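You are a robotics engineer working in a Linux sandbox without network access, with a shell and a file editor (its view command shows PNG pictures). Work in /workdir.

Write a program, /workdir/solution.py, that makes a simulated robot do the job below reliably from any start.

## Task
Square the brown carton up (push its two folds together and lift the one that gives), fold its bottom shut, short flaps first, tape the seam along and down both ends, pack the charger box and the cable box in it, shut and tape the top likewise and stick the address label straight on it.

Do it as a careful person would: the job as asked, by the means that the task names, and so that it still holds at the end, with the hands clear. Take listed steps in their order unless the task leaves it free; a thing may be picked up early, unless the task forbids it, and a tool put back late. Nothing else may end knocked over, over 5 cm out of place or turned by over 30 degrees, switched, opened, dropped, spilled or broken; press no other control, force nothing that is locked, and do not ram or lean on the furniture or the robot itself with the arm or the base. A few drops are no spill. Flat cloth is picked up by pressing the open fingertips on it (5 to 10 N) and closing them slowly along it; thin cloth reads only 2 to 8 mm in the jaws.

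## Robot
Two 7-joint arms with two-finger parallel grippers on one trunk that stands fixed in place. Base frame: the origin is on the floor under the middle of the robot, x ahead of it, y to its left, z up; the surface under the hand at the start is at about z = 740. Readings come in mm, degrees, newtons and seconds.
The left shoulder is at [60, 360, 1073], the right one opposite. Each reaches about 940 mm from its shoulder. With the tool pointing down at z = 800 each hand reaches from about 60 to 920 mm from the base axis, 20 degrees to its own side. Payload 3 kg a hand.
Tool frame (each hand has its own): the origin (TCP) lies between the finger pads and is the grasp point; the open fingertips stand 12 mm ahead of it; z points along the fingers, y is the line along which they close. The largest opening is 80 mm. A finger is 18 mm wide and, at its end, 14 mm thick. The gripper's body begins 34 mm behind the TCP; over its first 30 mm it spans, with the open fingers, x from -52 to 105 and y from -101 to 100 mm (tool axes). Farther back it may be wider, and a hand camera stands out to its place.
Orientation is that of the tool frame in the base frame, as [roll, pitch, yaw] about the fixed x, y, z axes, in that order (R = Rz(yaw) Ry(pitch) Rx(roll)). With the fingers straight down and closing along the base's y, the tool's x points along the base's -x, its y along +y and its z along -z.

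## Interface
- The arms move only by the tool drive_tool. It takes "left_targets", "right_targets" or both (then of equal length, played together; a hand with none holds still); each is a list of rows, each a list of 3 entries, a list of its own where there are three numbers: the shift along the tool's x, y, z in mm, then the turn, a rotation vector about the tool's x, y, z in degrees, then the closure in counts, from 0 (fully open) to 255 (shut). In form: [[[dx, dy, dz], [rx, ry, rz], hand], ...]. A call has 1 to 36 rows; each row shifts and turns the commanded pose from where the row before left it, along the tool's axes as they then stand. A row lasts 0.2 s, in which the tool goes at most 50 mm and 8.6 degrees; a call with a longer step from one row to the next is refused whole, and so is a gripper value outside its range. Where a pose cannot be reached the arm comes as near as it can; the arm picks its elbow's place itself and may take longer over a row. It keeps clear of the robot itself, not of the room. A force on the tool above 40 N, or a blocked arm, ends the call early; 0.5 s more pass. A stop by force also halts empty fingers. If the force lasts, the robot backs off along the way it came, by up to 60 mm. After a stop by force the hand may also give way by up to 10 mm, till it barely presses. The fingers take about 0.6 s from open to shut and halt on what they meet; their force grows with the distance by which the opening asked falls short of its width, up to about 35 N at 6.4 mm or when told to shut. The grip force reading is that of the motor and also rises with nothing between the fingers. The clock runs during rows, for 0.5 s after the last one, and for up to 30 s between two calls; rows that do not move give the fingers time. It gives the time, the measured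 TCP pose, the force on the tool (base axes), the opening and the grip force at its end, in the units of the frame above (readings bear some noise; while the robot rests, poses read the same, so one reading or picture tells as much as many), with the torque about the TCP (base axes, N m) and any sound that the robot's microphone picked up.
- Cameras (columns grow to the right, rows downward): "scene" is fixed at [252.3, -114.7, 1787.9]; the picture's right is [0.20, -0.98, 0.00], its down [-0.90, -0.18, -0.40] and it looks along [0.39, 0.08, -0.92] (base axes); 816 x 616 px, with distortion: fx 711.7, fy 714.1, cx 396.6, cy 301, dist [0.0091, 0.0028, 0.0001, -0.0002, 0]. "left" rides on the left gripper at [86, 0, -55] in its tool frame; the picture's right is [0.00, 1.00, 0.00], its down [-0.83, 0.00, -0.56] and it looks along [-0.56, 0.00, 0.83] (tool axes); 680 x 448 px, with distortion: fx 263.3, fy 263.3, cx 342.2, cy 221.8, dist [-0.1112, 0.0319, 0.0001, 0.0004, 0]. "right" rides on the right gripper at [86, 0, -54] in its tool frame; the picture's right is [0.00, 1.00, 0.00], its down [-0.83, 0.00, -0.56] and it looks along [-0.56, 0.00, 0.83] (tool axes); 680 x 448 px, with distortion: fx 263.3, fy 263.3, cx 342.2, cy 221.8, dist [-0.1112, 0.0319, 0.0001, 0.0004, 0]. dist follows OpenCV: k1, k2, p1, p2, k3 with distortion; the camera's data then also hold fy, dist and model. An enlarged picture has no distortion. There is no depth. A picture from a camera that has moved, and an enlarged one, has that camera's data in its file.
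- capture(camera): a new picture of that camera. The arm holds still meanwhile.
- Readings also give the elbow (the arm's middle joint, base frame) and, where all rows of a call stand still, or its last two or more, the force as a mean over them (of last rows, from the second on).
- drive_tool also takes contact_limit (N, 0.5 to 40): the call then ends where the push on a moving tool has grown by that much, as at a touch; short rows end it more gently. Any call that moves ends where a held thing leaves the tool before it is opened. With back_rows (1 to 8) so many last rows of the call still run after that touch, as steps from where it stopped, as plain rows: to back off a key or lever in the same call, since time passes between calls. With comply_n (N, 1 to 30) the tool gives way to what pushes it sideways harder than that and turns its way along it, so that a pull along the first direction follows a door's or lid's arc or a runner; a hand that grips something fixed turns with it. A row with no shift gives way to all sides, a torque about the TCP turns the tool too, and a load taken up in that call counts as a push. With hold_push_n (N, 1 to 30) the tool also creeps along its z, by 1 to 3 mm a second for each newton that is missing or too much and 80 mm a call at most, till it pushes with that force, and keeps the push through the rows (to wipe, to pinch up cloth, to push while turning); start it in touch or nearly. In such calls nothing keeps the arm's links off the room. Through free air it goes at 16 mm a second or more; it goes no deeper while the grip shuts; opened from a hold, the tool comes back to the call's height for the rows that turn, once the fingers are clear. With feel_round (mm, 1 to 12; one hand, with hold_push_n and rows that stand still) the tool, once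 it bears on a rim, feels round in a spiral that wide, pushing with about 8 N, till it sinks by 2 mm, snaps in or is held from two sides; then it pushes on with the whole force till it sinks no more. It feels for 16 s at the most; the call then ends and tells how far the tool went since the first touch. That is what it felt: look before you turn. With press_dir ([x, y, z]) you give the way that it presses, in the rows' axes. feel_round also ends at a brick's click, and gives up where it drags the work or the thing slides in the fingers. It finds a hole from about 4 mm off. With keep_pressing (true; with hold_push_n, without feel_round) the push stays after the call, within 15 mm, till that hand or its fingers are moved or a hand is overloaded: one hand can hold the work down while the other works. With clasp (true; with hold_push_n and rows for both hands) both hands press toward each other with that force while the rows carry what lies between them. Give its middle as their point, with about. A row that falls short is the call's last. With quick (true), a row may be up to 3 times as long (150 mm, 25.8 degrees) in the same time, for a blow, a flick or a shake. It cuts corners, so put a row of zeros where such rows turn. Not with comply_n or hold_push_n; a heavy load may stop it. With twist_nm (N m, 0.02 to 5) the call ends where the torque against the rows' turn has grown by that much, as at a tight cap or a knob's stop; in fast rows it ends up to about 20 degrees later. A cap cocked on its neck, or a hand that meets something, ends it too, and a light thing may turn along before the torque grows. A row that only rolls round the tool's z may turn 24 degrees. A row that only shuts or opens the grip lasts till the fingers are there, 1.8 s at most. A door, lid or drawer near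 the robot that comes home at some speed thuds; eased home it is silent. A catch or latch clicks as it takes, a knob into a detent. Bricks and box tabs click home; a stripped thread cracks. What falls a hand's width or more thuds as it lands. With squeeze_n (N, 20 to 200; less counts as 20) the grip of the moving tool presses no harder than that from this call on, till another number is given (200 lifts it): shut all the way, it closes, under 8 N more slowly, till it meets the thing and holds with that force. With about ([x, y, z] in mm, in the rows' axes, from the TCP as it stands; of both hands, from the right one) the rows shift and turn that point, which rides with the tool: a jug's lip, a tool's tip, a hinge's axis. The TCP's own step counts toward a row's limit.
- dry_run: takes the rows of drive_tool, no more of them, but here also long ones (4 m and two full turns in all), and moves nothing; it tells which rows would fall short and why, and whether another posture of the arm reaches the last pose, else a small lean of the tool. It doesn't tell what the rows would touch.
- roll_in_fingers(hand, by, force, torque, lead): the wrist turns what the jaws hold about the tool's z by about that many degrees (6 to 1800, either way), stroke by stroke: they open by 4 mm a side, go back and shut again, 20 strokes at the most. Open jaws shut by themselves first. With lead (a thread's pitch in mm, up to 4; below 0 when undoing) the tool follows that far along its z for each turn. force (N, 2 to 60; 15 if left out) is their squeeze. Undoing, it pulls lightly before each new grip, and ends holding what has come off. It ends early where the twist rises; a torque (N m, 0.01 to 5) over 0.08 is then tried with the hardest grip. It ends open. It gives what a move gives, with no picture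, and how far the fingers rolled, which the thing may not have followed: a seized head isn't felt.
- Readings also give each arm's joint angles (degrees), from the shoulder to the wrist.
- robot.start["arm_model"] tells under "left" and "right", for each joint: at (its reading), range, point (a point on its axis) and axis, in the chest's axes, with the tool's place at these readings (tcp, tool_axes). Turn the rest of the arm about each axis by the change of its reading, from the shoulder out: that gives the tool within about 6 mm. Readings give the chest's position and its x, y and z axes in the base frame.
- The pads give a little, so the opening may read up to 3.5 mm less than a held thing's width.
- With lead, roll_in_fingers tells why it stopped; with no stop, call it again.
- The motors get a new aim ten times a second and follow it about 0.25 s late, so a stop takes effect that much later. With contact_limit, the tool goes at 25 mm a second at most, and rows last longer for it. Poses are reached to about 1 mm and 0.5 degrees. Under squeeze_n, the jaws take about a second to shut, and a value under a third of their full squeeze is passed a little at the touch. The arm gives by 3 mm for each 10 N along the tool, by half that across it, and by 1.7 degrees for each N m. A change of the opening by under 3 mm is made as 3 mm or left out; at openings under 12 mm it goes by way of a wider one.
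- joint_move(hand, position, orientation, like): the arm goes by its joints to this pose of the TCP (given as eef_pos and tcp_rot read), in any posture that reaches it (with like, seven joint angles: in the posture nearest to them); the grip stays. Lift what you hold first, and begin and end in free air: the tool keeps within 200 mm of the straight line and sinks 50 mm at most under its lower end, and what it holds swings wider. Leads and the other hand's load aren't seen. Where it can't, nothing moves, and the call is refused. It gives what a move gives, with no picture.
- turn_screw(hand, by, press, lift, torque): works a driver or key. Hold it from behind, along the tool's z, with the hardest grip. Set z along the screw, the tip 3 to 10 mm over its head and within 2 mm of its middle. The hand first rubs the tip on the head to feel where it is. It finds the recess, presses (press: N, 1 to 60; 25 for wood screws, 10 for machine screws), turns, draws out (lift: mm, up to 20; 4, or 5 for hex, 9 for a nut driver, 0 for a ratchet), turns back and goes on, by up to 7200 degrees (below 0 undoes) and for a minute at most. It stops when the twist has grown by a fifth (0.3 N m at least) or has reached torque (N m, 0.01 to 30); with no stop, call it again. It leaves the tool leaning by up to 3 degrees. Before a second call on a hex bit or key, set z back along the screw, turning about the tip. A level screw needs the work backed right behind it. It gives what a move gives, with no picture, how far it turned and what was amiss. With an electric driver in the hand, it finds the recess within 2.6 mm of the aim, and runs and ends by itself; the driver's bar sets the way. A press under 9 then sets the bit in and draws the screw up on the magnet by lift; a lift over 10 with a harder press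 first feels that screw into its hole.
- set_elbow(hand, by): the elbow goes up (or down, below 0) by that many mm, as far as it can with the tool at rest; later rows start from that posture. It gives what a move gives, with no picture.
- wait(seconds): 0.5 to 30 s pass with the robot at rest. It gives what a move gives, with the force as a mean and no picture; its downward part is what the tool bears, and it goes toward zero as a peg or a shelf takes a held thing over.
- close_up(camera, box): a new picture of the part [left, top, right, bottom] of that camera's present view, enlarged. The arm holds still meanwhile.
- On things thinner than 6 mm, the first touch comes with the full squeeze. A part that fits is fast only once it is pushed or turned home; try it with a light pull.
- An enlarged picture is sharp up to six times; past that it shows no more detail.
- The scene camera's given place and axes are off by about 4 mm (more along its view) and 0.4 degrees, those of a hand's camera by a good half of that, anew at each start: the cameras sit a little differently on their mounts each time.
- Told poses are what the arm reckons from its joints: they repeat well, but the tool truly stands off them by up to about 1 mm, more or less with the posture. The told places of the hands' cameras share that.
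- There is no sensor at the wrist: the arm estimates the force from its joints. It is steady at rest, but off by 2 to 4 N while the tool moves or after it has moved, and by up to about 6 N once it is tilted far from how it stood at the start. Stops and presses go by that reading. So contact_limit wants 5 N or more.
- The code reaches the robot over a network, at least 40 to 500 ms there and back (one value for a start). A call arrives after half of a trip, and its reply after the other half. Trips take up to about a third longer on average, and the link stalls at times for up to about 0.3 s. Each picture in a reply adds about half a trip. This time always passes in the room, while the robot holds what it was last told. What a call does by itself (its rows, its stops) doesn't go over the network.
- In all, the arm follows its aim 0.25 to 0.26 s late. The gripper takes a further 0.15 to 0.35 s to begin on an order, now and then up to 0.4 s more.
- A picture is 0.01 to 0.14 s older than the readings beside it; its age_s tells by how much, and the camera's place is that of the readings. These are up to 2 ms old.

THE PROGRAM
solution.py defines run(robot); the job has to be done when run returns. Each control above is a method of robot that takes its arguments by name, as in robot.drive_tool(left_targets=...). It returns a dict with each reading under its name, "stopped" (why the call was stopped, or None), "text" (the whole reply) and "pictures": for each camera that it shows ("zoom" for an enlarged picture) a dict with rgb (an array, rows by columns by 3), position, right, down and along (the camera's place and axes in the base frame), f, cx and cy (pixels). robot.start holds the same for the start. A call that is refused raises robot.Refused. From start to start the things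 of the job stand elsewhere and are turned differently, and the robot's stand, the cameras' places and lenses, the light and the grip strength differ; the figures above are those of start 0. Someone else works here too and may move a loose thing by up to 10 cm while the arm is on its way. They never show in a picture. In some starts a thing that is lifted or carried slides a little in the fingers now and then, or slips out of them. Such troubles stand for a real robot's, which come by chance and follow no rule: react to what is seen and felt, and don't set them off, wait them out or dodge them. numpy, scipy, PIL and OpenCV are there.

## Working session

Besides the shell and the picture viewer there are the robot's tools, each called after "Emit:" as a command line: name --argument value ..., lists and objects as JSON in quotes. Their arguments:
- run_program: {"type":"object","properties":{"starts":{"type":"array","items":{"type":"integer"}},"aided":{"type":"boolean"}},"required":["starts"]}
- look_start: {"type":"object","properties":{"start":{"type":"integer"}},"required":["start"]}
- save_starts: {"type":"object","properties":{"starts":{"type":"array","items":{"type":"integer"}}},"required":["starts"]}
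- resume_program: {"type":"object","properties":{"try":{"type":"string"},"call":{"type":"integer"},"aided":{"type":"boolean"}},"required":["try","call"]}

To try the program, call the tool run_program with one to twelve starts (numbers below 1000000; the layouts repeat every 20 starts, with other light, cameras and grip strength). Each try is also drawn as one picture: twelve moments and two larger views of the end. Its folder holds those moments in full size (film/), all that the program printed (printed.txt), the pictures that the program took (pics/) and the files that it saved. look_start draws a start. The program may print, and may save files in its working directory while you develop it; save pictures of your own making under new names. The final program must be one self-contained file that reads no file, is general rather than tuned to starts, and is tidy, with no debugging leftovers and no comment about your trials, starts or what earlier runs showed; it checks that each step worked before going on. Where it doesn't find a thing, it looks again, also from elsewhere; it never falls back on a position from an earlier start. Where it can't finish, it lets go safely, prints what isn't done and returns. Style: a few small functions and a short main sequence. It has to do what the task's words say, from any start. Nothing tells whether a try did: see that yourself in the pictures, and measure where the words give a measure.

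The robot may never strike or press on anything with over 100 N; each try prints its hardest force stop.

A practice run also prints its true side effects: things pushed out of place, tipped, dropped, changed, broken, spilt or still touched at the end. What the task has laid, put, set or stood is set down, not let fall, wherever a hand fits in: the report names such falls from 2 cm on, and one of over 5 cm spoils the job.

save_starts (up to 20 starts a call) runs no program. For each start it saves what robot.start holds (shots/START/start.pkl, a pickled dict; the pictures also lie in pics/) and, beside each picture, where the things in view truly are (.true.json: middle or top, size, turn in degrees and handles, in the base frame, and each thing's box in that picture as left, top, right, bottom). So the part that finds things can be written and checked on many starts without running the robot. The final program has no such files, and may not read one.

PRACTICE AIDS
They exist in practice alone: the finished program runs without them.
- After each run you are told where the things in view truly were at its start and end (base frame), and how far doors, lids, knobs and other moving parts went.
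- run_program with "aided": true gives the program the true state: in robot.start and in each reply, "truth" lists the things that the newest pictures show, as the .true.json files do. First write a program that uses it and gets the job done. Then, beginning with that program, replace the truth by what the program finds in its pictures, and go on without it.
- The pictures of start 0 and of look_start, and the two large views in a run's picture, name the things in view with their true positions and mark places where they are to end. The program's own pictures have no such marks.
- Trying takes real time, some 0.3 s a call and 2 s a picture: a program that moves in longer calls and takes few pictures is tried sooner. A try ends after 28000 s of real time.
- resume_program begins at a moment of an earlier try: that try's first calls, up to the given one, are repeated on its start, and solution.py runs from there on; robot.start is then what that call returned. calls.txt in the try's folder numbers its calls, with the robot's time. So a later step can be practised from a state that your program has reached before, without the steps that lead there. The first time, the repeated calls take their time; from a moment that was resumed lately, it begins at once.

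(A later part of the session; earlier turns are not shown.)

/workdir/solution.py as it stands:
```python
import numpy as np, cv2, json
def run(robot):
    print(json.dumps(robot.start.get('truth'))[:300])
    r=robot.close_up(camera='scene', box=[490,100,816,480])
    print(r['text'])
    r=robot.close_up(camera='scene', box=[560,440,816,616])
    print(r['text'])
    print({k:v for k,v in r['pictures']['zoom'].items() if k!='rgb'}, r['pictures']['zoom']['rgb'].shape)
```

View /workdir/runs/002_start15/pics/001_zoom.png

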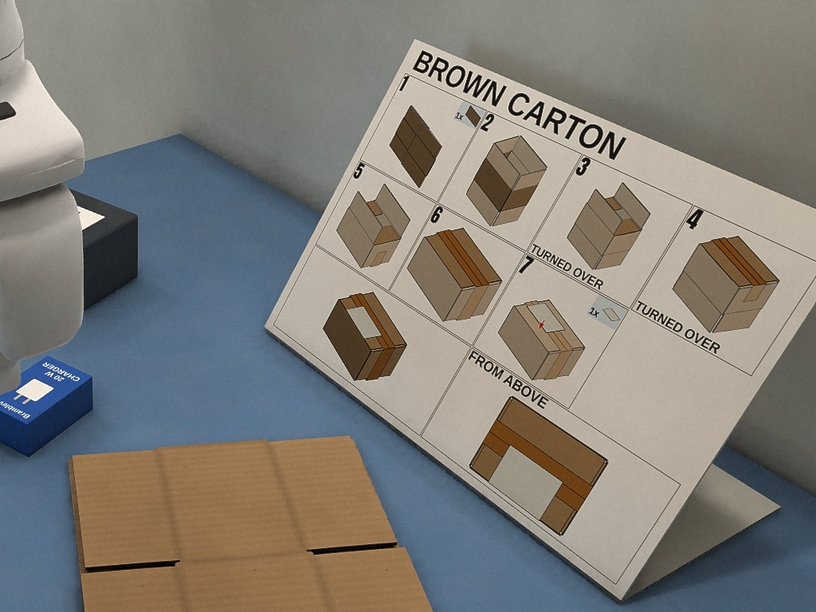

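View /workdir/runs/002_start15/film.png

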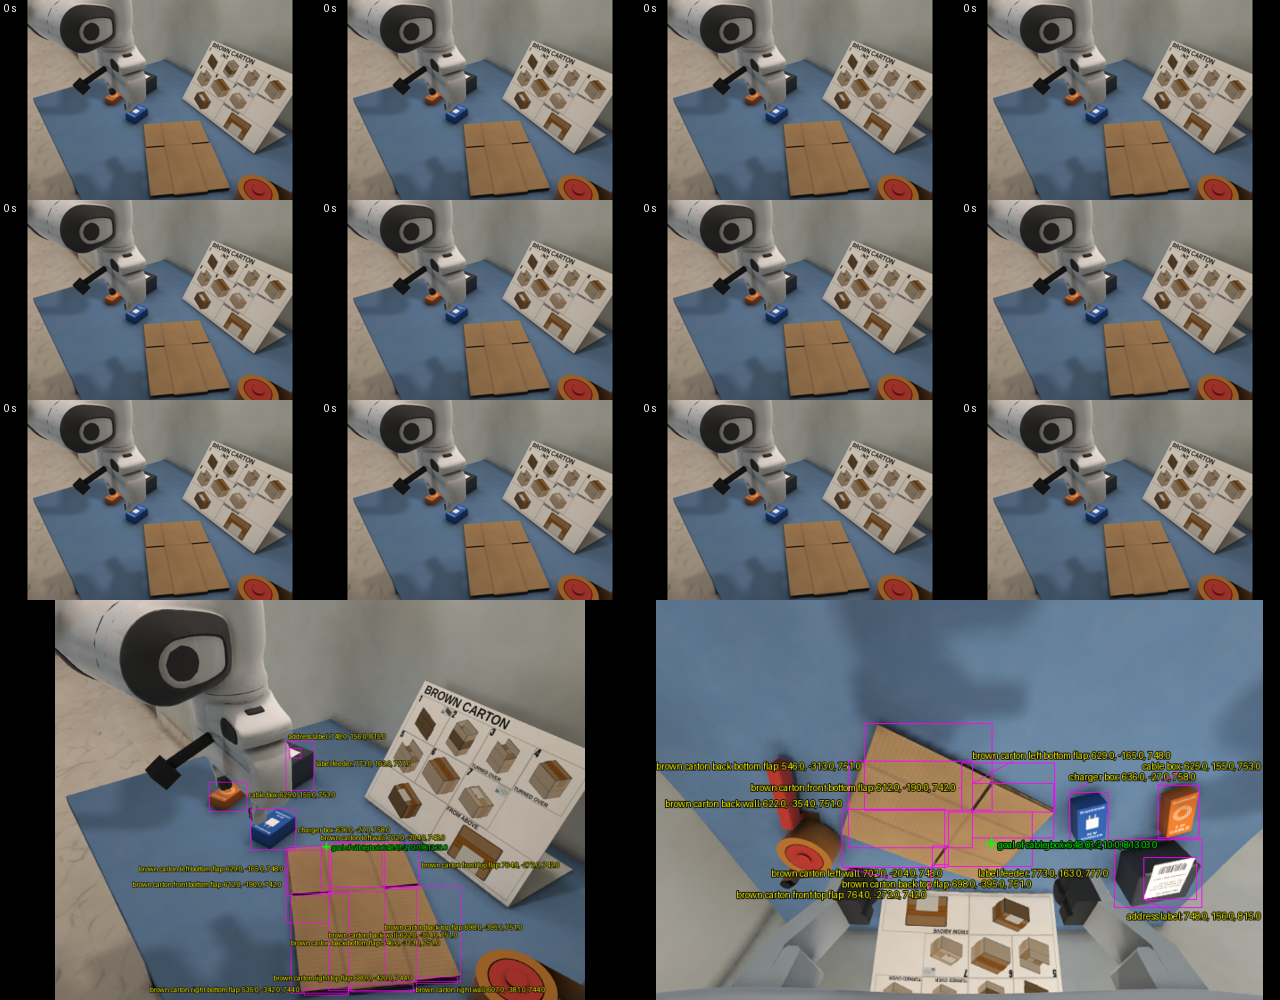

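```bash
mkdir -p /workdir/dev; cd /workdir; cat > dev/lib0.py <<'E'
import numpy as np, cv2, json, pickle
from scipy.spatial.transform import Rotation as Rot
np.set_printoptions(precision=1, suppress=True, linewidth=200)
X,Y,Z=np.eye(3)
def unit(v):
    v=np.asarray(v,float); return v/np.linalg.norm(v)
def rot(axis,deg): return Rot.from_rotvec(unit(axis)*np.radians(deg)).as_matrix()
def frame(z,y):
    z=unit(z); y=unit(np.asarray(y,float)-z*np.dot(y,z)); return np.column_stack([np.cross(y,z),y,z])
DOWN=frame(-Z,Y)
class Bot:
    def __init__(s,robot):
        s.r=robot; s.last=robot.start; s.grip={}; s.cmd={}
        for h in ('left','right'):
            s.cmd[h]=s.pose(h); s.grip[h]=0
    def pose(s,h):
        return np.array(s.last[h+'_eef_pos'],float), Rot.from_euler('xyz',s.last[h+'_tcp_rot'],degrees=True).as_matrix()
    def rows(s,h,path,g):
        p,R=s.cmd[h]; out=[]
        for q,Q in path:
            out.append([list(R.T@(q-p)),list(Rot.from_matrix(R.T@Q).as_rotvec(degrees=True)),int(g)]); p,R=q,Q
        return out
    def go(s,left=None,right=None,step=45,turn=8,**kw):
        T={h:t for h,t in (('left',left),('right',right)) if t is not None}
        n=1
        for h,(q,Q) in T.items():
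            p,R=s.cmd[h]
            n=max(n,int(np.ceil(np.linalg.norm(q-p)/step)),int(np.ceil(np.degrees(Rot.from_matrix(R.T@Q).magnitude())/turn)))
        P={}
        for h,(q,Q) in T.items():
            p,R=s.cmd[h]; w=Rot.from_matrix(R.T@Q).as_rotvec()
            P[h]=[(p+(np.asarray(q)-p)*k/n,R@Rot.from_rotvec(w*k/n).as_matrix()) for k in range(1,n+1)]
        for i in range(0,n,36):
            s.last=s.r.drive_tool(**{h+'_targets':s.rows(h,P[h][i:i+36],s.grip[h]) for h in P},**kw)
            for h in P: s.cmd[h]=P[h][i:i+36][-1]
            if s.last['stopped']:
                for h in P: s.cmd[h]=s.pose(h)
                break
        for h in P: print(h,'cmd',s.cmd[h][0],'at',s.pose(h)[0],'F',s.last[h+'_force'],s.last['stopped'],list(s.last['pictures']))
        return s.last
def cam_pose(eye,target,up):
    al=unit(np.asarray(target,float)-eye); 
    rt=unit(np.cross(al,up)); dn=np.cross(al,rt)
    C=np.column_stack([rt,dn,al]); Ct=np.column_stack([[0,1,0],unit([-0.83,0,-0.56]),unit([-0.56,0,0.83])])
    R=C@Ct.T
    return np.asarray(eye,float)-R@np.array([86,0,-55]),R
E
cat > dev/e1.py <<'E'
def run(robot):
    b=Bot(robot)
    T={t['name']:t for t in robot.start['truth']}
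    robot.close_up(camera='scene', box=[600,160,816,322])
    robot.close_up(camera='scene', box=[530,220,746,382])
    r=b.go(right=(np.array([520,-480,950.]),DOWN), left=(np.array([680,160,950.]),DOWN))
    print(r['text'])
    r=robot.capture(camera='right'); print(r['text'])
    for t in r['truth']:
        if 'gun' in t['name'] or 'feeder' in t['name']: print(t)
    r=robot.capture(camera='left')
    for t in r['truth']:
        if 'label' in t['name'] or 'feeder' in t['name']: print(t)
    robot.close_up(camera='left', box=[240,130,440,330])
    robot.close_up(camera='right', box=[140,30,540,330])
E
cat dev/lib0.py dev/e1.py > solution.py
```

```text
(no output)
```

Emit:
run_program --starts '[15]' --aided true

```text
start 15: the program ran to its end; ended at 4 s after 7 calls; force stops 0; side effects: none; picture: runs/003_start15/film.png
truly, at the start (base frame, mm): brown carton middle [688.0, -231.0, 742.0], turned -118.0 degrees; charger box middle [636.0, -27.0, 758.0], turned 107.0 degrees; brown carton inside top [648.0, -210.0, 813.0], turned -118.0 degrees; cable box middle [625.0, 155.0, 753.0], turned 114.0 degrees; address label middle [748.0, 156.0, 815.0], turned -74.0 degrees; brown carton back bottom flap middle [546.0, -313.0, 751.0], turned to 0.0 degrees (shut 90.0, open 0.0); brown carton right bottom flap middle [535.0, -342.0, 744.0], turned to -0.0 degrees (shut 90.0, open 0.0); brown carton front bottom flap middle [612.0, -190.0, 742.0], turned to 0.0 degrees (shut 90.0, open 0.0); brown carton back wall middle [622.0, -354.0, 751.0], turned to 178.0 degrees (shut 90.0, open 0.0); brown carton left bottom flap middle [629.0, -165.0, 748.0], turned to 0.0 degrees (shut 90.0, open 0.0); brown carton right wall middle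 [607.0, -381.0, 744.0], turned to 2.0 degrees (shut 90.0, open 0.0); label feeder middle [773.0, 163.0, 777.0], turned -74.0 degrees; brown carton left wall middle [702.0, -204.0, 748.0], turned to 2.0 degrees (shut 90.0, open 0.0); brown carton back top flap middle [698.0, -395.0, 751.0], turned to 0.0 degrees (shut 90.0, open 0.0); brown carton right top flap middle [680.0, -420.0, 744.0], turned to -0.0 degrees (shut 90.0, open 0.0); brown carton front top flap middle [764.0, -272.0, 742.0], turned to 0.0 degrees (shut 90.0, open 0.0)
truly, at the end (base frame, mm): brown carton middle [688.0, -231.0, 742.0], turned -118.0 degrees; charger box middle [636.0, -27.0, 758.0], turned 107.0 degrees; brown carton inside top [648.0, -210.0, 813.0], turned -118.0 degrees; cable box middle [625.0, 155.0, 753.0], turned 114.0 degrees; address label middle [748.0, 156.0, 815.0], turned -74.0 degrees; label feeder middle [773.0, 163.0, 777.0], turned -74.0 degrees; brown carton right wall middle [607.0, -381.0, 744.0], turned to 2.0 degrees (shut 90.0, open 0.0); brown carton right bottom flap middle [535.0, -342.0, 744.0], turned to -0.0 degrees (shut 90.0, open 0.0); brown carton back wall middle [622.0, -354.0, 751.0], turned to 178.0 degrees (shut 90.0, open 0.0); brown carton back bottom flap middle [546.0, -313.0, 751.0], turned to 0.0 degrees (shut 90.0, open 0.0); brown carton right top flap middle [680.0, -420.0, 744.0], turned to -0.0 degrees (shut 90.0, open 0.0); red tape gun middle [672.0, -565.0, 769.0], turned -12.0 degrees; brown carton back top flap middle [698.0, -395.0, 751.0], turned to 0.0 degrees (shut 90.0, open 0.0); brown carton front bottom flap middle [612.0, -190.0, 742.0], turned to 0.0 degrees (shut 90.0, open 0.0); brown carton front top flap middle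 [764.0, -272.0, 742.0], turned to 0.0 degrees (shut 90.0, open 0.0); brown carton left wall middle [702.0, -204.0, 748.0], turned to 2.0 degrees (shut 90.0, open 0.0)
truly, parts that move: brown carton back bottom flap turns from 90 (shut) to 0 (open) degrees: 0 at the start, 0 to 0 on the way, 0 at the end; brown carton right bottom flap turns from 90 (shut) to 0 (open) degrees: -0 at the start, -0 to -0 on the way, -0 at the end; brown carton front bottom flap turns from 90 (shut) to 0 (open) degrees: 0 at the start, 0 to 0 on the way, 0 at the end; brown carton back wall turns from 90 (shut) to 0 (open) degrees: 178 at the start, 178 to 178 on the way, 178 at the end; brown carton left bottom flap turns from 90 (shut) to 0 (open) degrees: 0 at the start, 0 to 0 on the way, 0 at the end; brown carton right wall turns from 90 (shut) to 0 (open) degrees: 2 at the start, 2 to 2 on the way, 2 at the end; brown carton left wall turns from 90 (shut) to 0 (open) degrees: 2 at the start, 2 to 2 on the way, 2 at the end; brown carton back top flap turns from 90 (shut) to 0 (open) degrees: 0 at the start, 0 to 0 on the way, 0 at the end
left cmd [680. 160. 950.] at [679.4 160.2 951.4] F [-1.4, -1.8, -1.9] None []
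right cmd [ 520. -480.  950.] at [ 519. -479.  951.] F [0.9, -0.6, -0.1] None []
clock: 3.0
left_eef_pos: [679.4, 160.2, 951.4]
left_tcp_rot: [180.0, -0.1, 180.0]
left_force: [-1.4, -1.8, -1.9]
left_torque: [0.05, -0.08, -0.08]
left_opening: 79.9
left_grip_force: 0.0
left_joint angles: [13.1, 24.9, 5.3, 102.4, -2.7, 52.9, 19.6]
left_elbow: [260.0, 304.9, 1325.0]
right_eef_pos: [519.0, -479.0, 951.0]
right_tcp_rot: [180.0, 0.0, 180.0]
right_force: [0.9, -0.6, -0.1]
right_torque: [-0.13, 0.13, 0.02]
right_opening: 79.9
right_grip_force: 0.1
right_joint angles: [-5.0, -2.1, -9.5, 140.8, -0.6, 41.3, -14.1]
right_elbow: [128.0, -380.0, 1392.0]
left joints allow a turn about the tool's z of: [260.0, -110.0]
right joints allow a turn about the tool's z of: [130.0, -190.0]
chest position: [0.0, -0.2, 1073.1]
chest axes: [[1.0, 0.0, 0.0], [0.0, 1.0, 0.0001], [0.0, -0.0001, 1.0]]
taken
{'name': 'label feeder', 'centre': [773.0, 163.0, 777.0], 'size': [120.0, 118.0, 75.0], 'yaw': -74.0, 'tilt': 0, 'foot_top_z': [740.0, 815.0]}
{'name': 'red tape gun', 'centre': [672.0, -565.0, 769.0], 'size': [307.0, 125.0, 58.0], 'yaw': -12.0, 'tilt': 0, 'foot_top_z': [740.0, 798.0], 'handles': [[577.0, -562.0, 769.0]]}
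{'name': 'address label', 'centre': [748.0, 156.0, 815.0], 'size': [76.0, 114.0, 0.0], 'yaw': -74.0, 'tilt': 0, 'foot_top_z': [814.0, 816.0]}
{'name': 'label feeder', 'centre': [773.0, 163.0, 777.0], 'size': [120.0, 118.0, 75.0], 'yaw': -74.0, 'tilt': 0, 'foot_top_z': [740.0, 815.0]}
```

```bash
cd /workdir; ls runs/003_start15/pics | grep png; cat > dev/mont.py <<'E'
import sys,cv2,numpy as np
# usage: mont.py cols width files...
cols=int(sys.argv[1]); w=int(sys.argv[2]); fs=sys.argv[3:]
ims=[]
for f in fs:
    im=cv2.imread(f); h=int(im.shape[0]*w/im.shape[1]); im=cv2.resize(im,(w,h),interpolation=cv2.INTER_AREA)
    cv2.putText(im,f.split('/')[-1][:-4],(5,18),0,0.55,(0,255,255),2); ims.append(im)
H=max(i.shape[0] for i in ims)
ims=[np.pad(i,((0,H-i.shape[0]),(0,0),(0,0))) for i in ims]
while len(ims)%cols: ims.append(np.zeros_like(ims[0]))
cv2.imwrite('/workdir/pics/m.png',np.vstack([np.hstack(ims[i:i+cols]) for i in range(0,len(ims),cols)]))
E
python3 dev/mont.py 2 800 runs/003_start15/pics/00[1-9]*.png
```

```text
000_left.png
000_right.png
000_scene.png
001_zoom.png
002_zoom.png
004_right.png
005_left.png
006_zoom.png
007_zoom.png
```

View /workdir/pics/m.png

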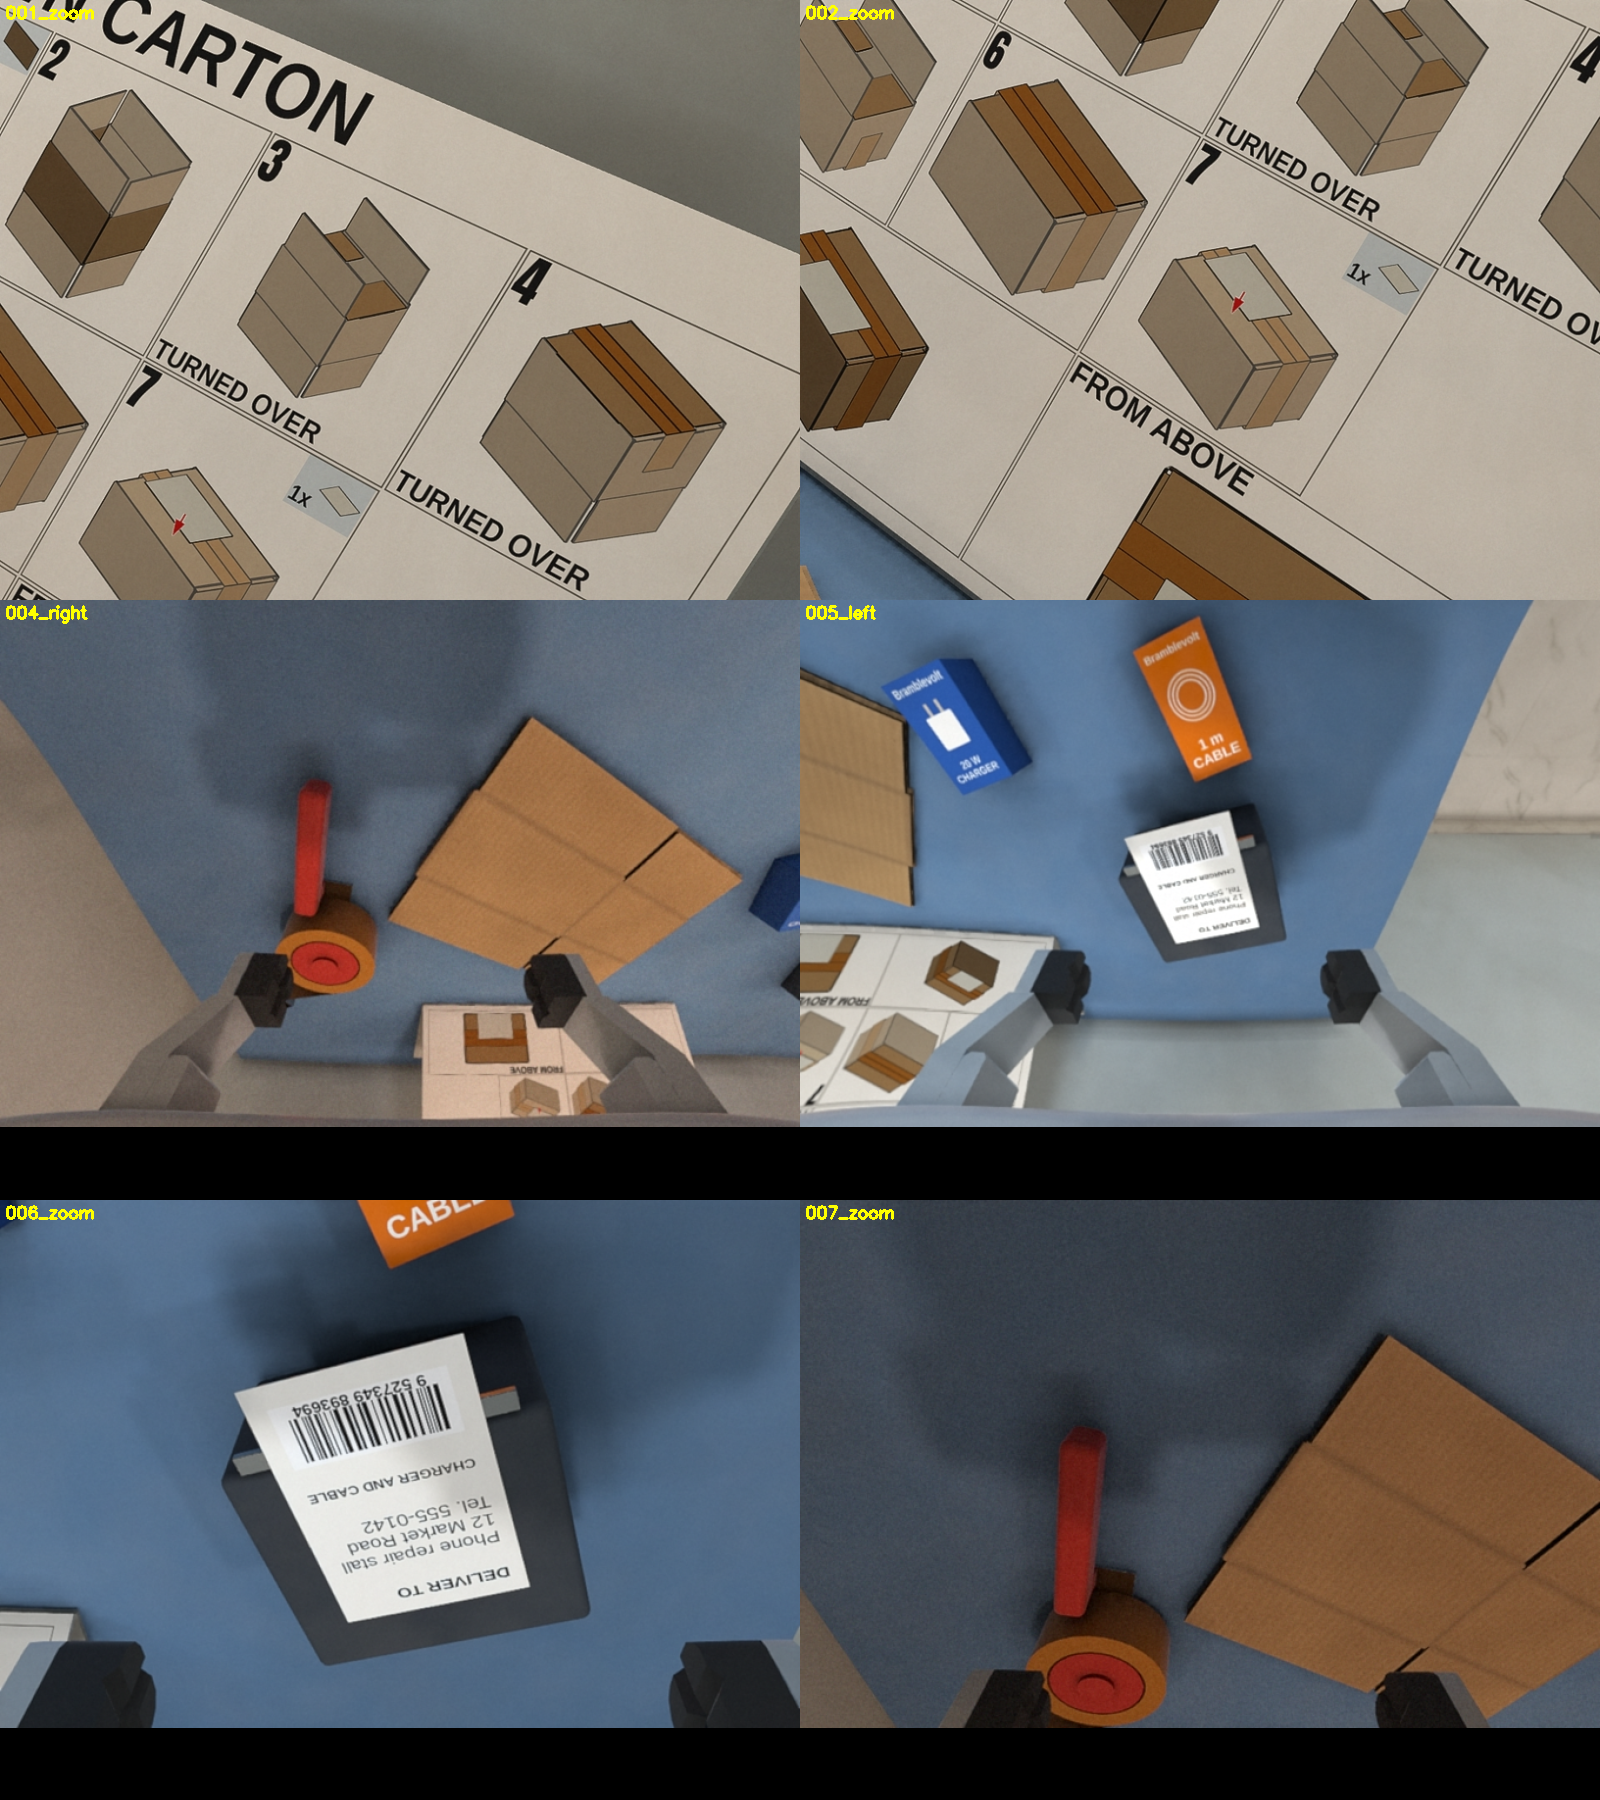

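```bash
cd /workdir; cat > dev/e1.py <<'E'
def run(robot):
    b=Bot(robot)
    r=b.go(right=cam_pose(np.array([680,-565,1000.]),[690,-565,740],-X))
    robot.capture(camera='right')
    robot.close_up(camera='right', box=[140,60,540,380])
    r=b.go(right=(np.array([730,-565,860.]),DOWN))
    robot.close_up(camera='right', box=[140,60,540,380])
    r=b.go(right=(np.array([730,-520,860.]),rot(Z,-90)@DOWN))
    robot.close_up(camera='right', box=[140,60,540,380])
    r=b.go(right=(np.array([730,-500,830.]),rot(Z,-90)@DOWN@rot(Y,-25)))
    robot.close_up(camera='right', box=[140,60,540,380])
    robot.close_up(camera='scene', box=[600,520,816,616])
E
cat dev/lib0.py dev/e1.py > solution.py
```

```text
(no output)
```

Emit:
run_program --starts '[15]'

```text
start 15: the program ran to its end; ended at 12 s after 10 calls; force stops 0; side effects: none; picture: runs/004_start15/film.png
truly, at the start (base frame, mm): brown carton middle [688.0, -231.0, 742.0], turned -118.0 degrees; charger box middle [636.0, -27.0, 758.0], turned 107.0 degrees; brown carton inside top [648.0, -210.0, 813.0], turned -118.0 degrees; cable box middle [625.0, 155.0, 753.0], turned 114.0 degrees; address label middle [748.0, 156.0, 815.0], turned -74.0 degrees; brown carton back bottom flap middle [546.0, -313.0, 751.0], turned to 0.0 degrees (shut 90.0, open 0.0); brown carton right bottom flap middle [535.0, -342.0, 744.0], turned to -0.0 degrees (shut 90.0, open 0.0); brown carton front bottom flap middle [612.0, -190.0, 742.0], turned to 0.0 degrees (shut 90.0, open 0.0); brown carton back wall middle [622.0, -354.0, 751.0], turned to 178.0 degrees (shut 90.0, open 0.0); brown carton left bottom flap middle [629.0, -165.0, 748.0], turned to 0.0 degrees (shut 90.0, open 0.0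); brown carton right wall middle [607.0, -381.0, 744.0], turned to 2.0 degrees (shut 90.0, open 0.0); label feeder middle [773.0, 163.0, 777.0], turned -74.0 degrees; brown carton left wall middle [702.0, -204.0, 748.0], turned to 2.0 degrees (shut 90.0, open 0.0); brown carton back top flap middle [698.0, -395.0, 751.0], turned to 0.0 degrees (shut 90.0, open 0.0); brown carton right top flap middle [680.0, -420.0, 744.0], turned to -0.0 degrees (shut 90.0, open 0.0); brown carton front top flap middle [764.0, -272.0, 742.0], turned to 0.0 degrees (shut 90.0, open 0.0)
truly, at the end (base frame, mm): brown carton middle [688.0, -231.0, 742.0], turned -118.0 degrees; charger box middle [636.0, -27.0, 758.0], turned 107.0 degrees; brown carton inside top [648.0, -210.0, 813.0], turned -118.0 degrees; cable box middle [625.0, 155.0, 753.0], turned 114.0 degrees; address label middle [748.0, 156.0, 815.0], turned -74.0 degrees; red tape gun middle [672.0, -565.0, 769.0], turned -12.0 degrees; brown carton right top flap middle [680.0, -420.0, 744.0], turned to -0.0 degrees (shut 90.0, open 0.0); brown carton back top flap middle [698.0, -395.0, 751.0], turned to 0.0 degrees (shut 90.0, open 0.0); brown carton right wall middle [607.0, -381.0, 744.0], turned to 2.0 degrees (shut 90.0, open 0.0); brown carton back wall middle [622.0, -354.0, 751.0], turned to 178.0 degrees (shut 90.0, open 0.0); brown carton front top flap middle [764.0, -272.0, 742.0], turned to 0.0 degrees (shut 90.0, open 0.0); brown carton right bottom flap middle [535.0, -342.0, 744.0], turned to -0.0 degrees (shut 90.0, open 0.0); brown carton back bottom flap middle [546.0, -313.0, 751.0], turned to 0.0 degrees (shut 90.0, open 0.0); brown carton left top flap middle [775.0, -243.0, 748.0], turned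 to 0.0 degrees (shut 90.0, open 0.0); brown carton left wall middle [702.0, -204.0, 748.0], turned to 2.0 degrees (shut 90.0, open 0.0); brown carton front bottom flap middle [612.0, -190.0, 742.0], turned to 0.0 degrees (shut 90.0, open 0.0)
truly, parts that move: brown carton back bottom flap turns from 90 (shut) to 0 (open) degrees: 0 at the start, 0 to 0 on the way, 0 at the end; brown carton right bottom flap turns from 90 (shut) to 0 (open) degrees: -0 at the start, -0 to -0 on the way, -0 at the end; brown carton front bottom flap turns from 90 (shut) to 0 (open) degrees: 0 at the start, 0 to 0 on the way, 0 at the end; brown carton back wall turns from 90 (shut) to 0 (open) degrees: 178 at the start, 178 to 178 on the way, 178 at the end; brown carton left bottom flap turns from 90 (shut) to 0 (open) degrees: 0 at the start, 0 to 0 on the way, 0 at the end; brown carton right wall turns from 90 (shut) to 0 (open) degrees: 2 at the start, 2 to 2 on the way, 2 at the end; brown carton left wall turns from 90 (shut) to 0 (open) degrees: 2 at the start, 2 to 2 on the way, 2 at the end; brown carton back top flap turns from 90 (shut) to 0 (open) degrees: 0 at the start, 0 to 0 on the way, 0 at the end
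right cmd [ 724.1 -565.   907.9] at [ 719.2 -559.5  909.9] F [1.7, -1.1, 1.5] None []
right cmd [ 730. -565.  860.] at [ 725.6 -559.2  861.3] F [-0.3, -0.5, 0.5] None []
right cmd [ 730. -520.  860.] at [ 726.  -514.   861.2] F [1.4, 1.0, -1.0] None []
right cmd [ 730. -500.  830.] at [ 726.  -494.9  831.6] F [0.7, -0.3, 0.5] None []
```

```bash
cd /workdir; python3 dev/mont.py 2 800 runs/004_start15/pics/0{0[1-9],1?}*.png 2>/dev/null || python3 dev/mont.py 2 800 runs/004_start15/pics/00[1-9]*.png
```

```text
(no output)
```

View /workdir/pics/m.png

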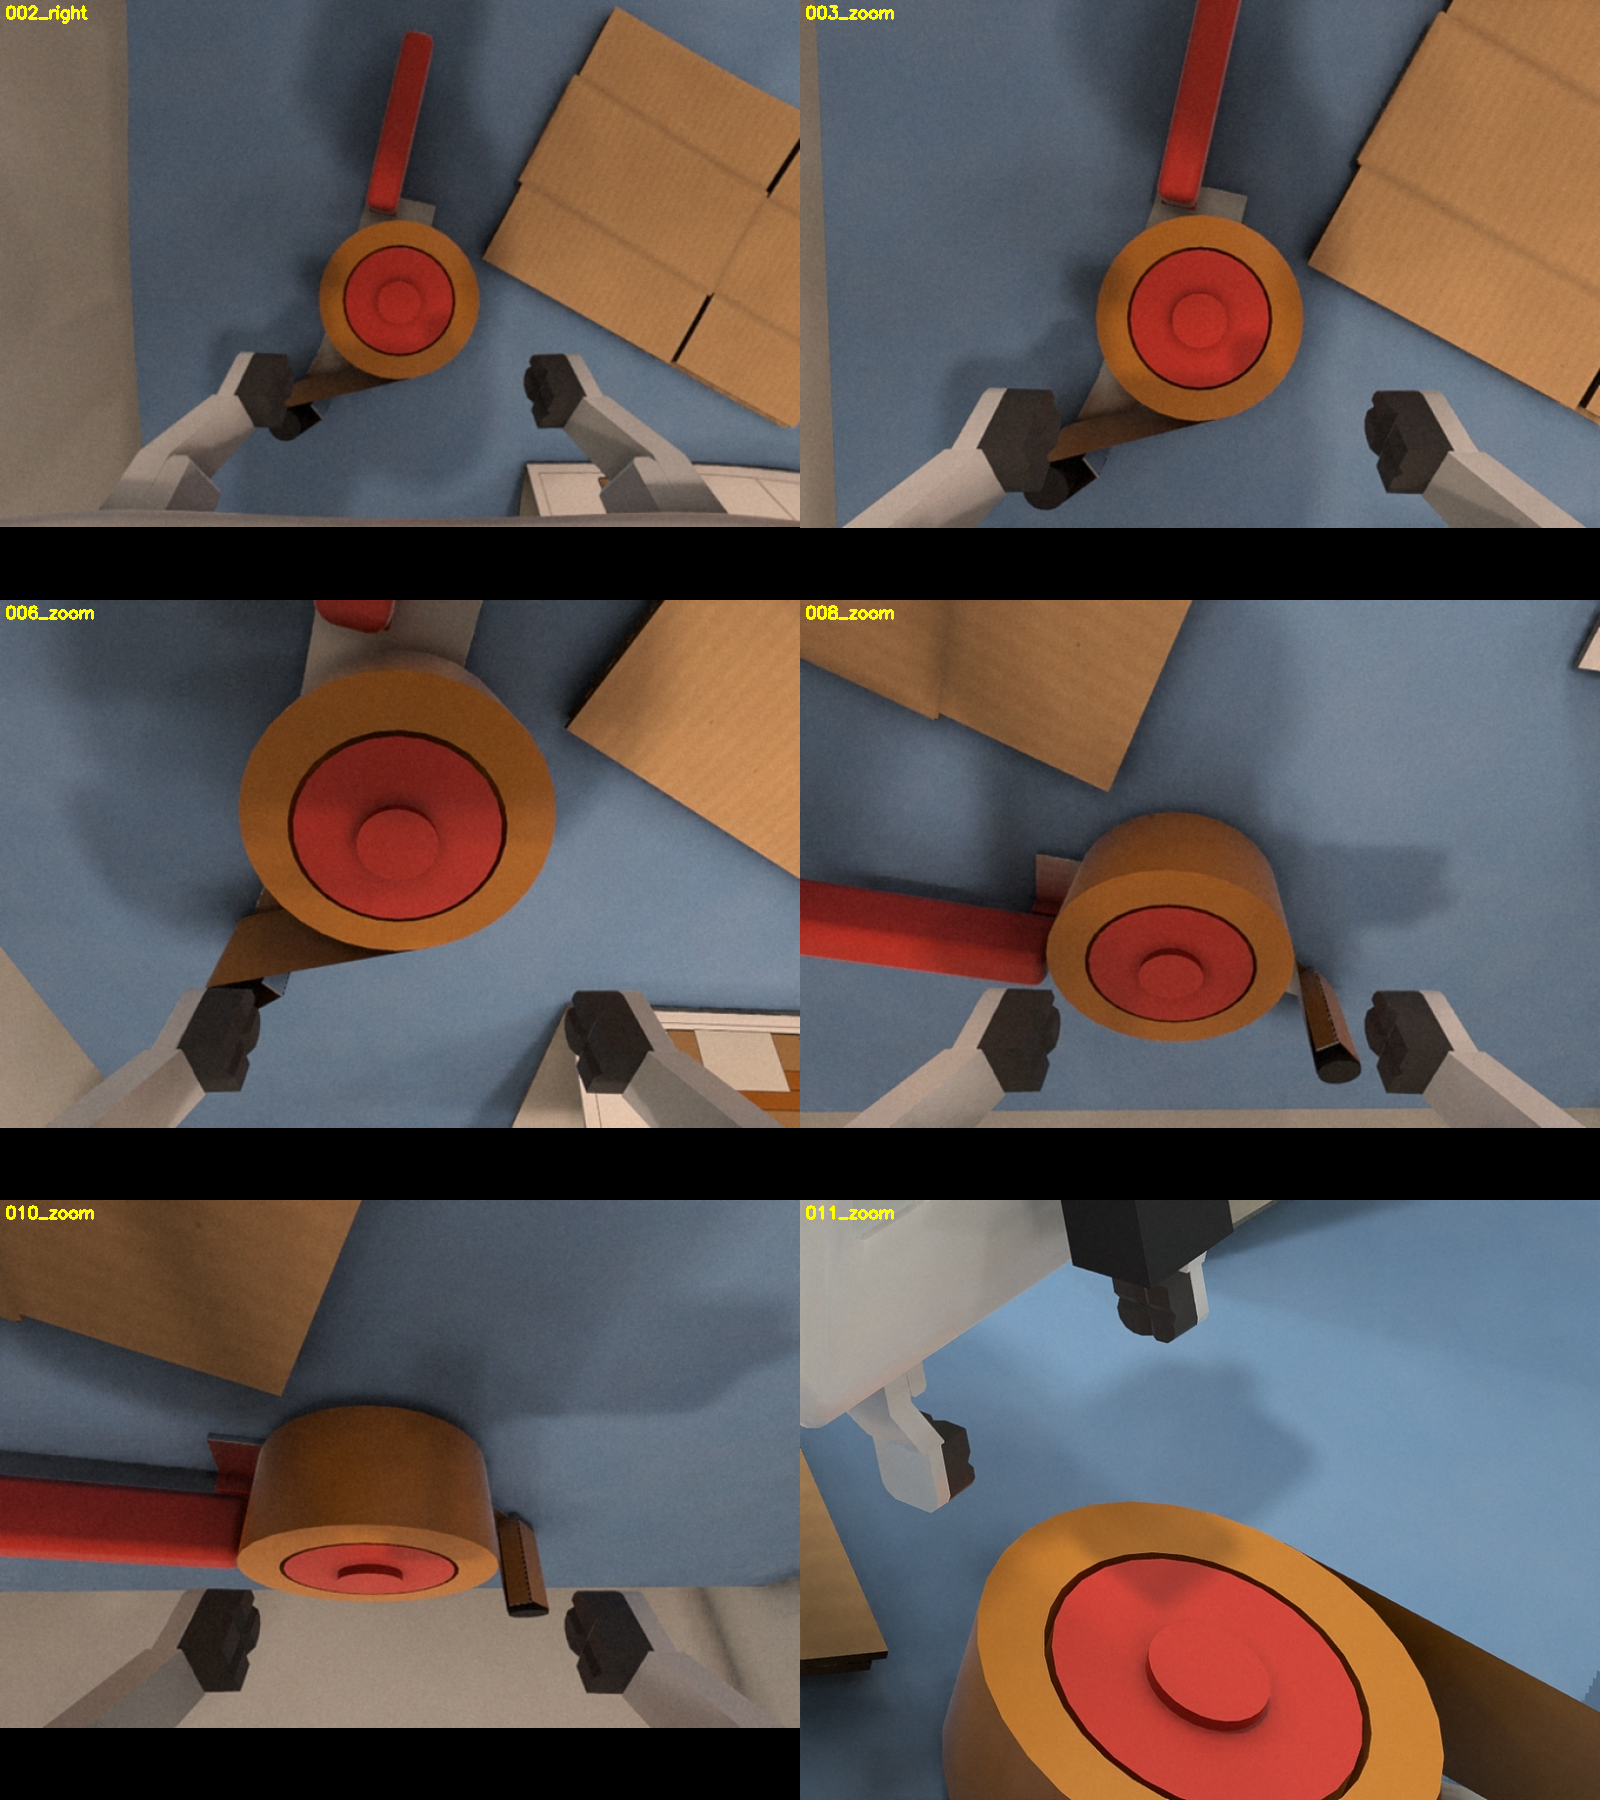

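```bash
cd /workdir; cat > dev/e1.py <<'E'
def run(robot):
    b=Bot(robot)
    def zoom(P,w,z=None):
        p,R=b.pose('right'); c=p+R@np.array([86,0,-55]); Ct=np.column_stack([[0,1,0],unit([-0.83,0,-0.56]),unit([-0.56,0,0.83])])
        q=(R@Ct).T@(np.array(P)-c); u=342+263*q[0]/q[2]; v=222+263*q[1]/q[2]
        robot.close_up(camera='right', box=[int(u-w),int(v-w*.66),int(u+w),int(v+w*.66)])
    r=b.go(right=cam_pose(np.array([680,-565,1000.]),[690,-565,740],-X))
    for k in range(2):
        r=robot.wait(seconds=0.5); print(r['right_eef_pos'])
    b.last=r; b.cmd['right']=b.pose('right')
    N=np.array([805,-625,790.])
    b.go(right=cam_pose(np.array([805,-625,960.]),N,-X+Y*0.0),step=25)
    zoom(N,70)
    b.go(right=cam_pose(np.array([690,-590,1060.]),[720,-590,740],-X),step=25)
    zoom([672,-575,780],200)
    b.go(right=cam_pose(np.array([800,-500,920.]),N,Y),step=25)
    zoom(N,60)
    b.go(right=cam_pose(np.array([750,-720,950.]),N,-X),step=25)
    zoom(N,60)
E
cat dev/lib0.py dev/e1.py > solution.py
```

```text
(no output)
```

Emit:
run_program --starts '[15]'

```text
start 15: the program ran to its end; ended at 15 s after 11 calls; force stops 0; side effects: none; picture: runs/005_start15/film.png
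truly, at the start (base frame, mm): brown carton middle [688.0, -231.0, 742.0], turned -118.0 degrees; charger box middle [636.0, -27.0, 758.0], turned 107.0 degrees; brown carton inside top [648.0, -210.0, 813.0], turned -118.0 degrees; cable box middle [625.0, 155.0, 753.0], turned 114.0 degrees; address label middle [748.0, 156.0, 815.0], turned -74.0 degrees; brown carton back bottom flap middle [546.0, -313.0, 751.0], turned to 0.0 degrees (shut 90.0, open 0.0); brown carton right bottom flap middle [535.0, -342.0, 744.0], turned to -0.0 degrees (shut 90.0, open 0.0); brown carton front bottom flap middle [612.0, -190.0, 742.0], turned to 0.0 degrees (shut 90.0, open 0.0); brown carton back wall middle [622.0, -354.0, 751.0], turned to 178.0 degrees (shut 90.0, open 0.0); brown carton left bottom flap middle [629.0, -165.0, 748.0], turned to 0.0 degrees (shut 90.0, open 0.0); brown carton right wall middle [607.0, -381.0, 744.0], turned to 2.0 degrees (shut 90.0, open 0.0); label feeder middle [773.0, 163.0, 777.0], turned -74.0 degrees; brown carton left wall middle [702.0, -204.0, 748.0], turned to 2.0 degrees (shut 90.0, open 0.0); brown carton back top flap middle [698.0, -395.0, 751.0], turned to 0.0 degrees (shut 90.0, open 0.0); brown carton right top flap middle [680.0, -420.0, 744.0], turned to -0.0 degrees (shut 90.0, open 0.0); brown carton front top flap middle [764.0, -272.0, 742.0], turned to 0.0 degrees (shut 90.0, open 0.0)
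truly, at the end (base frame, mm): brown carton middle [688.0, -231.0, 742.0], turned -118.0 degrees; charger box middle [636.0, -27.0, 758.0], turned 107.0 degrees; brown carton inside top [648.0, -210.0, 813.0], turned -118.0 degrees; cable box middle [625.0, 155.0, 753.0], turned 114.0 degrees; address label middle [748.0, 156.0, 815.0], turned -74.0 degrees; red tape gun middle [672.0, -565.0, 769.0], turned -12.0 degrees; brown carton right top flap middle [680.0, -420.0, 744.0], turned to -0.0 degrees (shut 90.0, open 0.0); brown carton back top flap middle [698.0, -395.0, 751.0], turned to 0.0 degrees (shut 90.0, open 0.0); brown carton right wall middle [607.0, -381.0, 744.0], turned to 2.0 degrees (shut 90.0, open 0.0); brown carton back wall middle [622.0, -354.0, 751.0], turned to 178.0 degrees (shut 90.0, open 0.0); brown carton right bottom flap middle [535.0, -342.0, 744.0], turned to -0.0 degrees (shut 90.0, open 0.0); label feeder middle [773.0, 163.0, 777.0], turned -74.0 degrees; brown carton back bottom flap middle [546.0, -313.0, 751.0], turned to 0.0 degrees (shut 90.0, open 0.0); brown carton front top flap middle [764.0, -272.0, 742.0], turned to 0.0 degrees (shut 90.0, open 0.0); brown carton left top flap middle [775.0, -243.0, 748.0], turned to 0.0 degrees (shut 90.0, open 0.0); brown carton left wall middle [702.0, -204.0, 748.0], turned to 2.0 degrees (shut 90.0, open 0.0)
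truly, parts that move: brown carton back bottom flap turns from 90 (shut) to 0 (open) degrees: 0 at the start, 0 to 0 on the way, 0 at the end; brown carton right bottom flap turns from 90 (shut) to 0 (open) degrees: -0 at the start, -0 to -0 on the way, -0 at the end; brown carton front bottom flap turns from 90 (shut) to 0 (open) degrees: 0 at the start, 0 to 0 on the way, 0 at the end; brown carton back wall turns from 90 (shut) to 0 (open) degrees: 178 at the start, 178 to 178 on the way, 178 at the end; brown carton left bottom flap turns from 90 (shut) to 0 (open) degrees: 0 at the start, 0 to 0 on the way, 0 at the end; brown carton right wall turns from 90 (shut) to 0 (open) degrees: 2 at the start, 2 to 2 on the way, 2 at the end; brown carton left wall turns from 90 (shut) to 0 (open) degrees: 2 at the start, 2 to 2 on the way, 2 at the end; brown carton back top flap turns from 90 (shut) to 0 (open) degrees: 0 at the start, 0 to 0 on the way, 0 at the end
right cmd [ 724.1 -565.   907.9] at [ 719.8 -560.1  909.7] F [0.3, -0.5, 2.0] None []
[719.5, -560.0, 909.2]
[719.5, -560.0, 909.2]
right cmd [ 845.5 -625.   866.3] at [ 719.5 -560.   909.2] F [1.2, -0.5, 1.8] None []
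right cmd [ 739.1 -590.   970.5] at [ 608.  -524.8 1007.8] F [1.0, -1.6, 2.4] None []
right cmd [ 801.5 -594.1  880.5] at [ 674.3 -529.6  921.5] F [0.8, 0.5, -0.3] None []
right cmd [ 815.4 -680.   882.6] at [ 688.6 -615.1  924.4] F [3.1, -1.1, 1.4] None []
```

```bash
cd /workdir; python3 dev/mont.py 2 800 runs/005_start15/pics/*zoom.png; cat runs/005_start15/calls.txt
```

```text
1 2.9 s drive_tool
2 4.0 s wait
3 5.1 s wait
4 5.9 s drive_tool
5 6.0 s close_up
6 8.2 s drive_tool
7 8.4 s close_up
8 11.6 s drive_tool
9 11.8 s close_up
10 15.2 s drive_tool
11 15.3 s close_up
```

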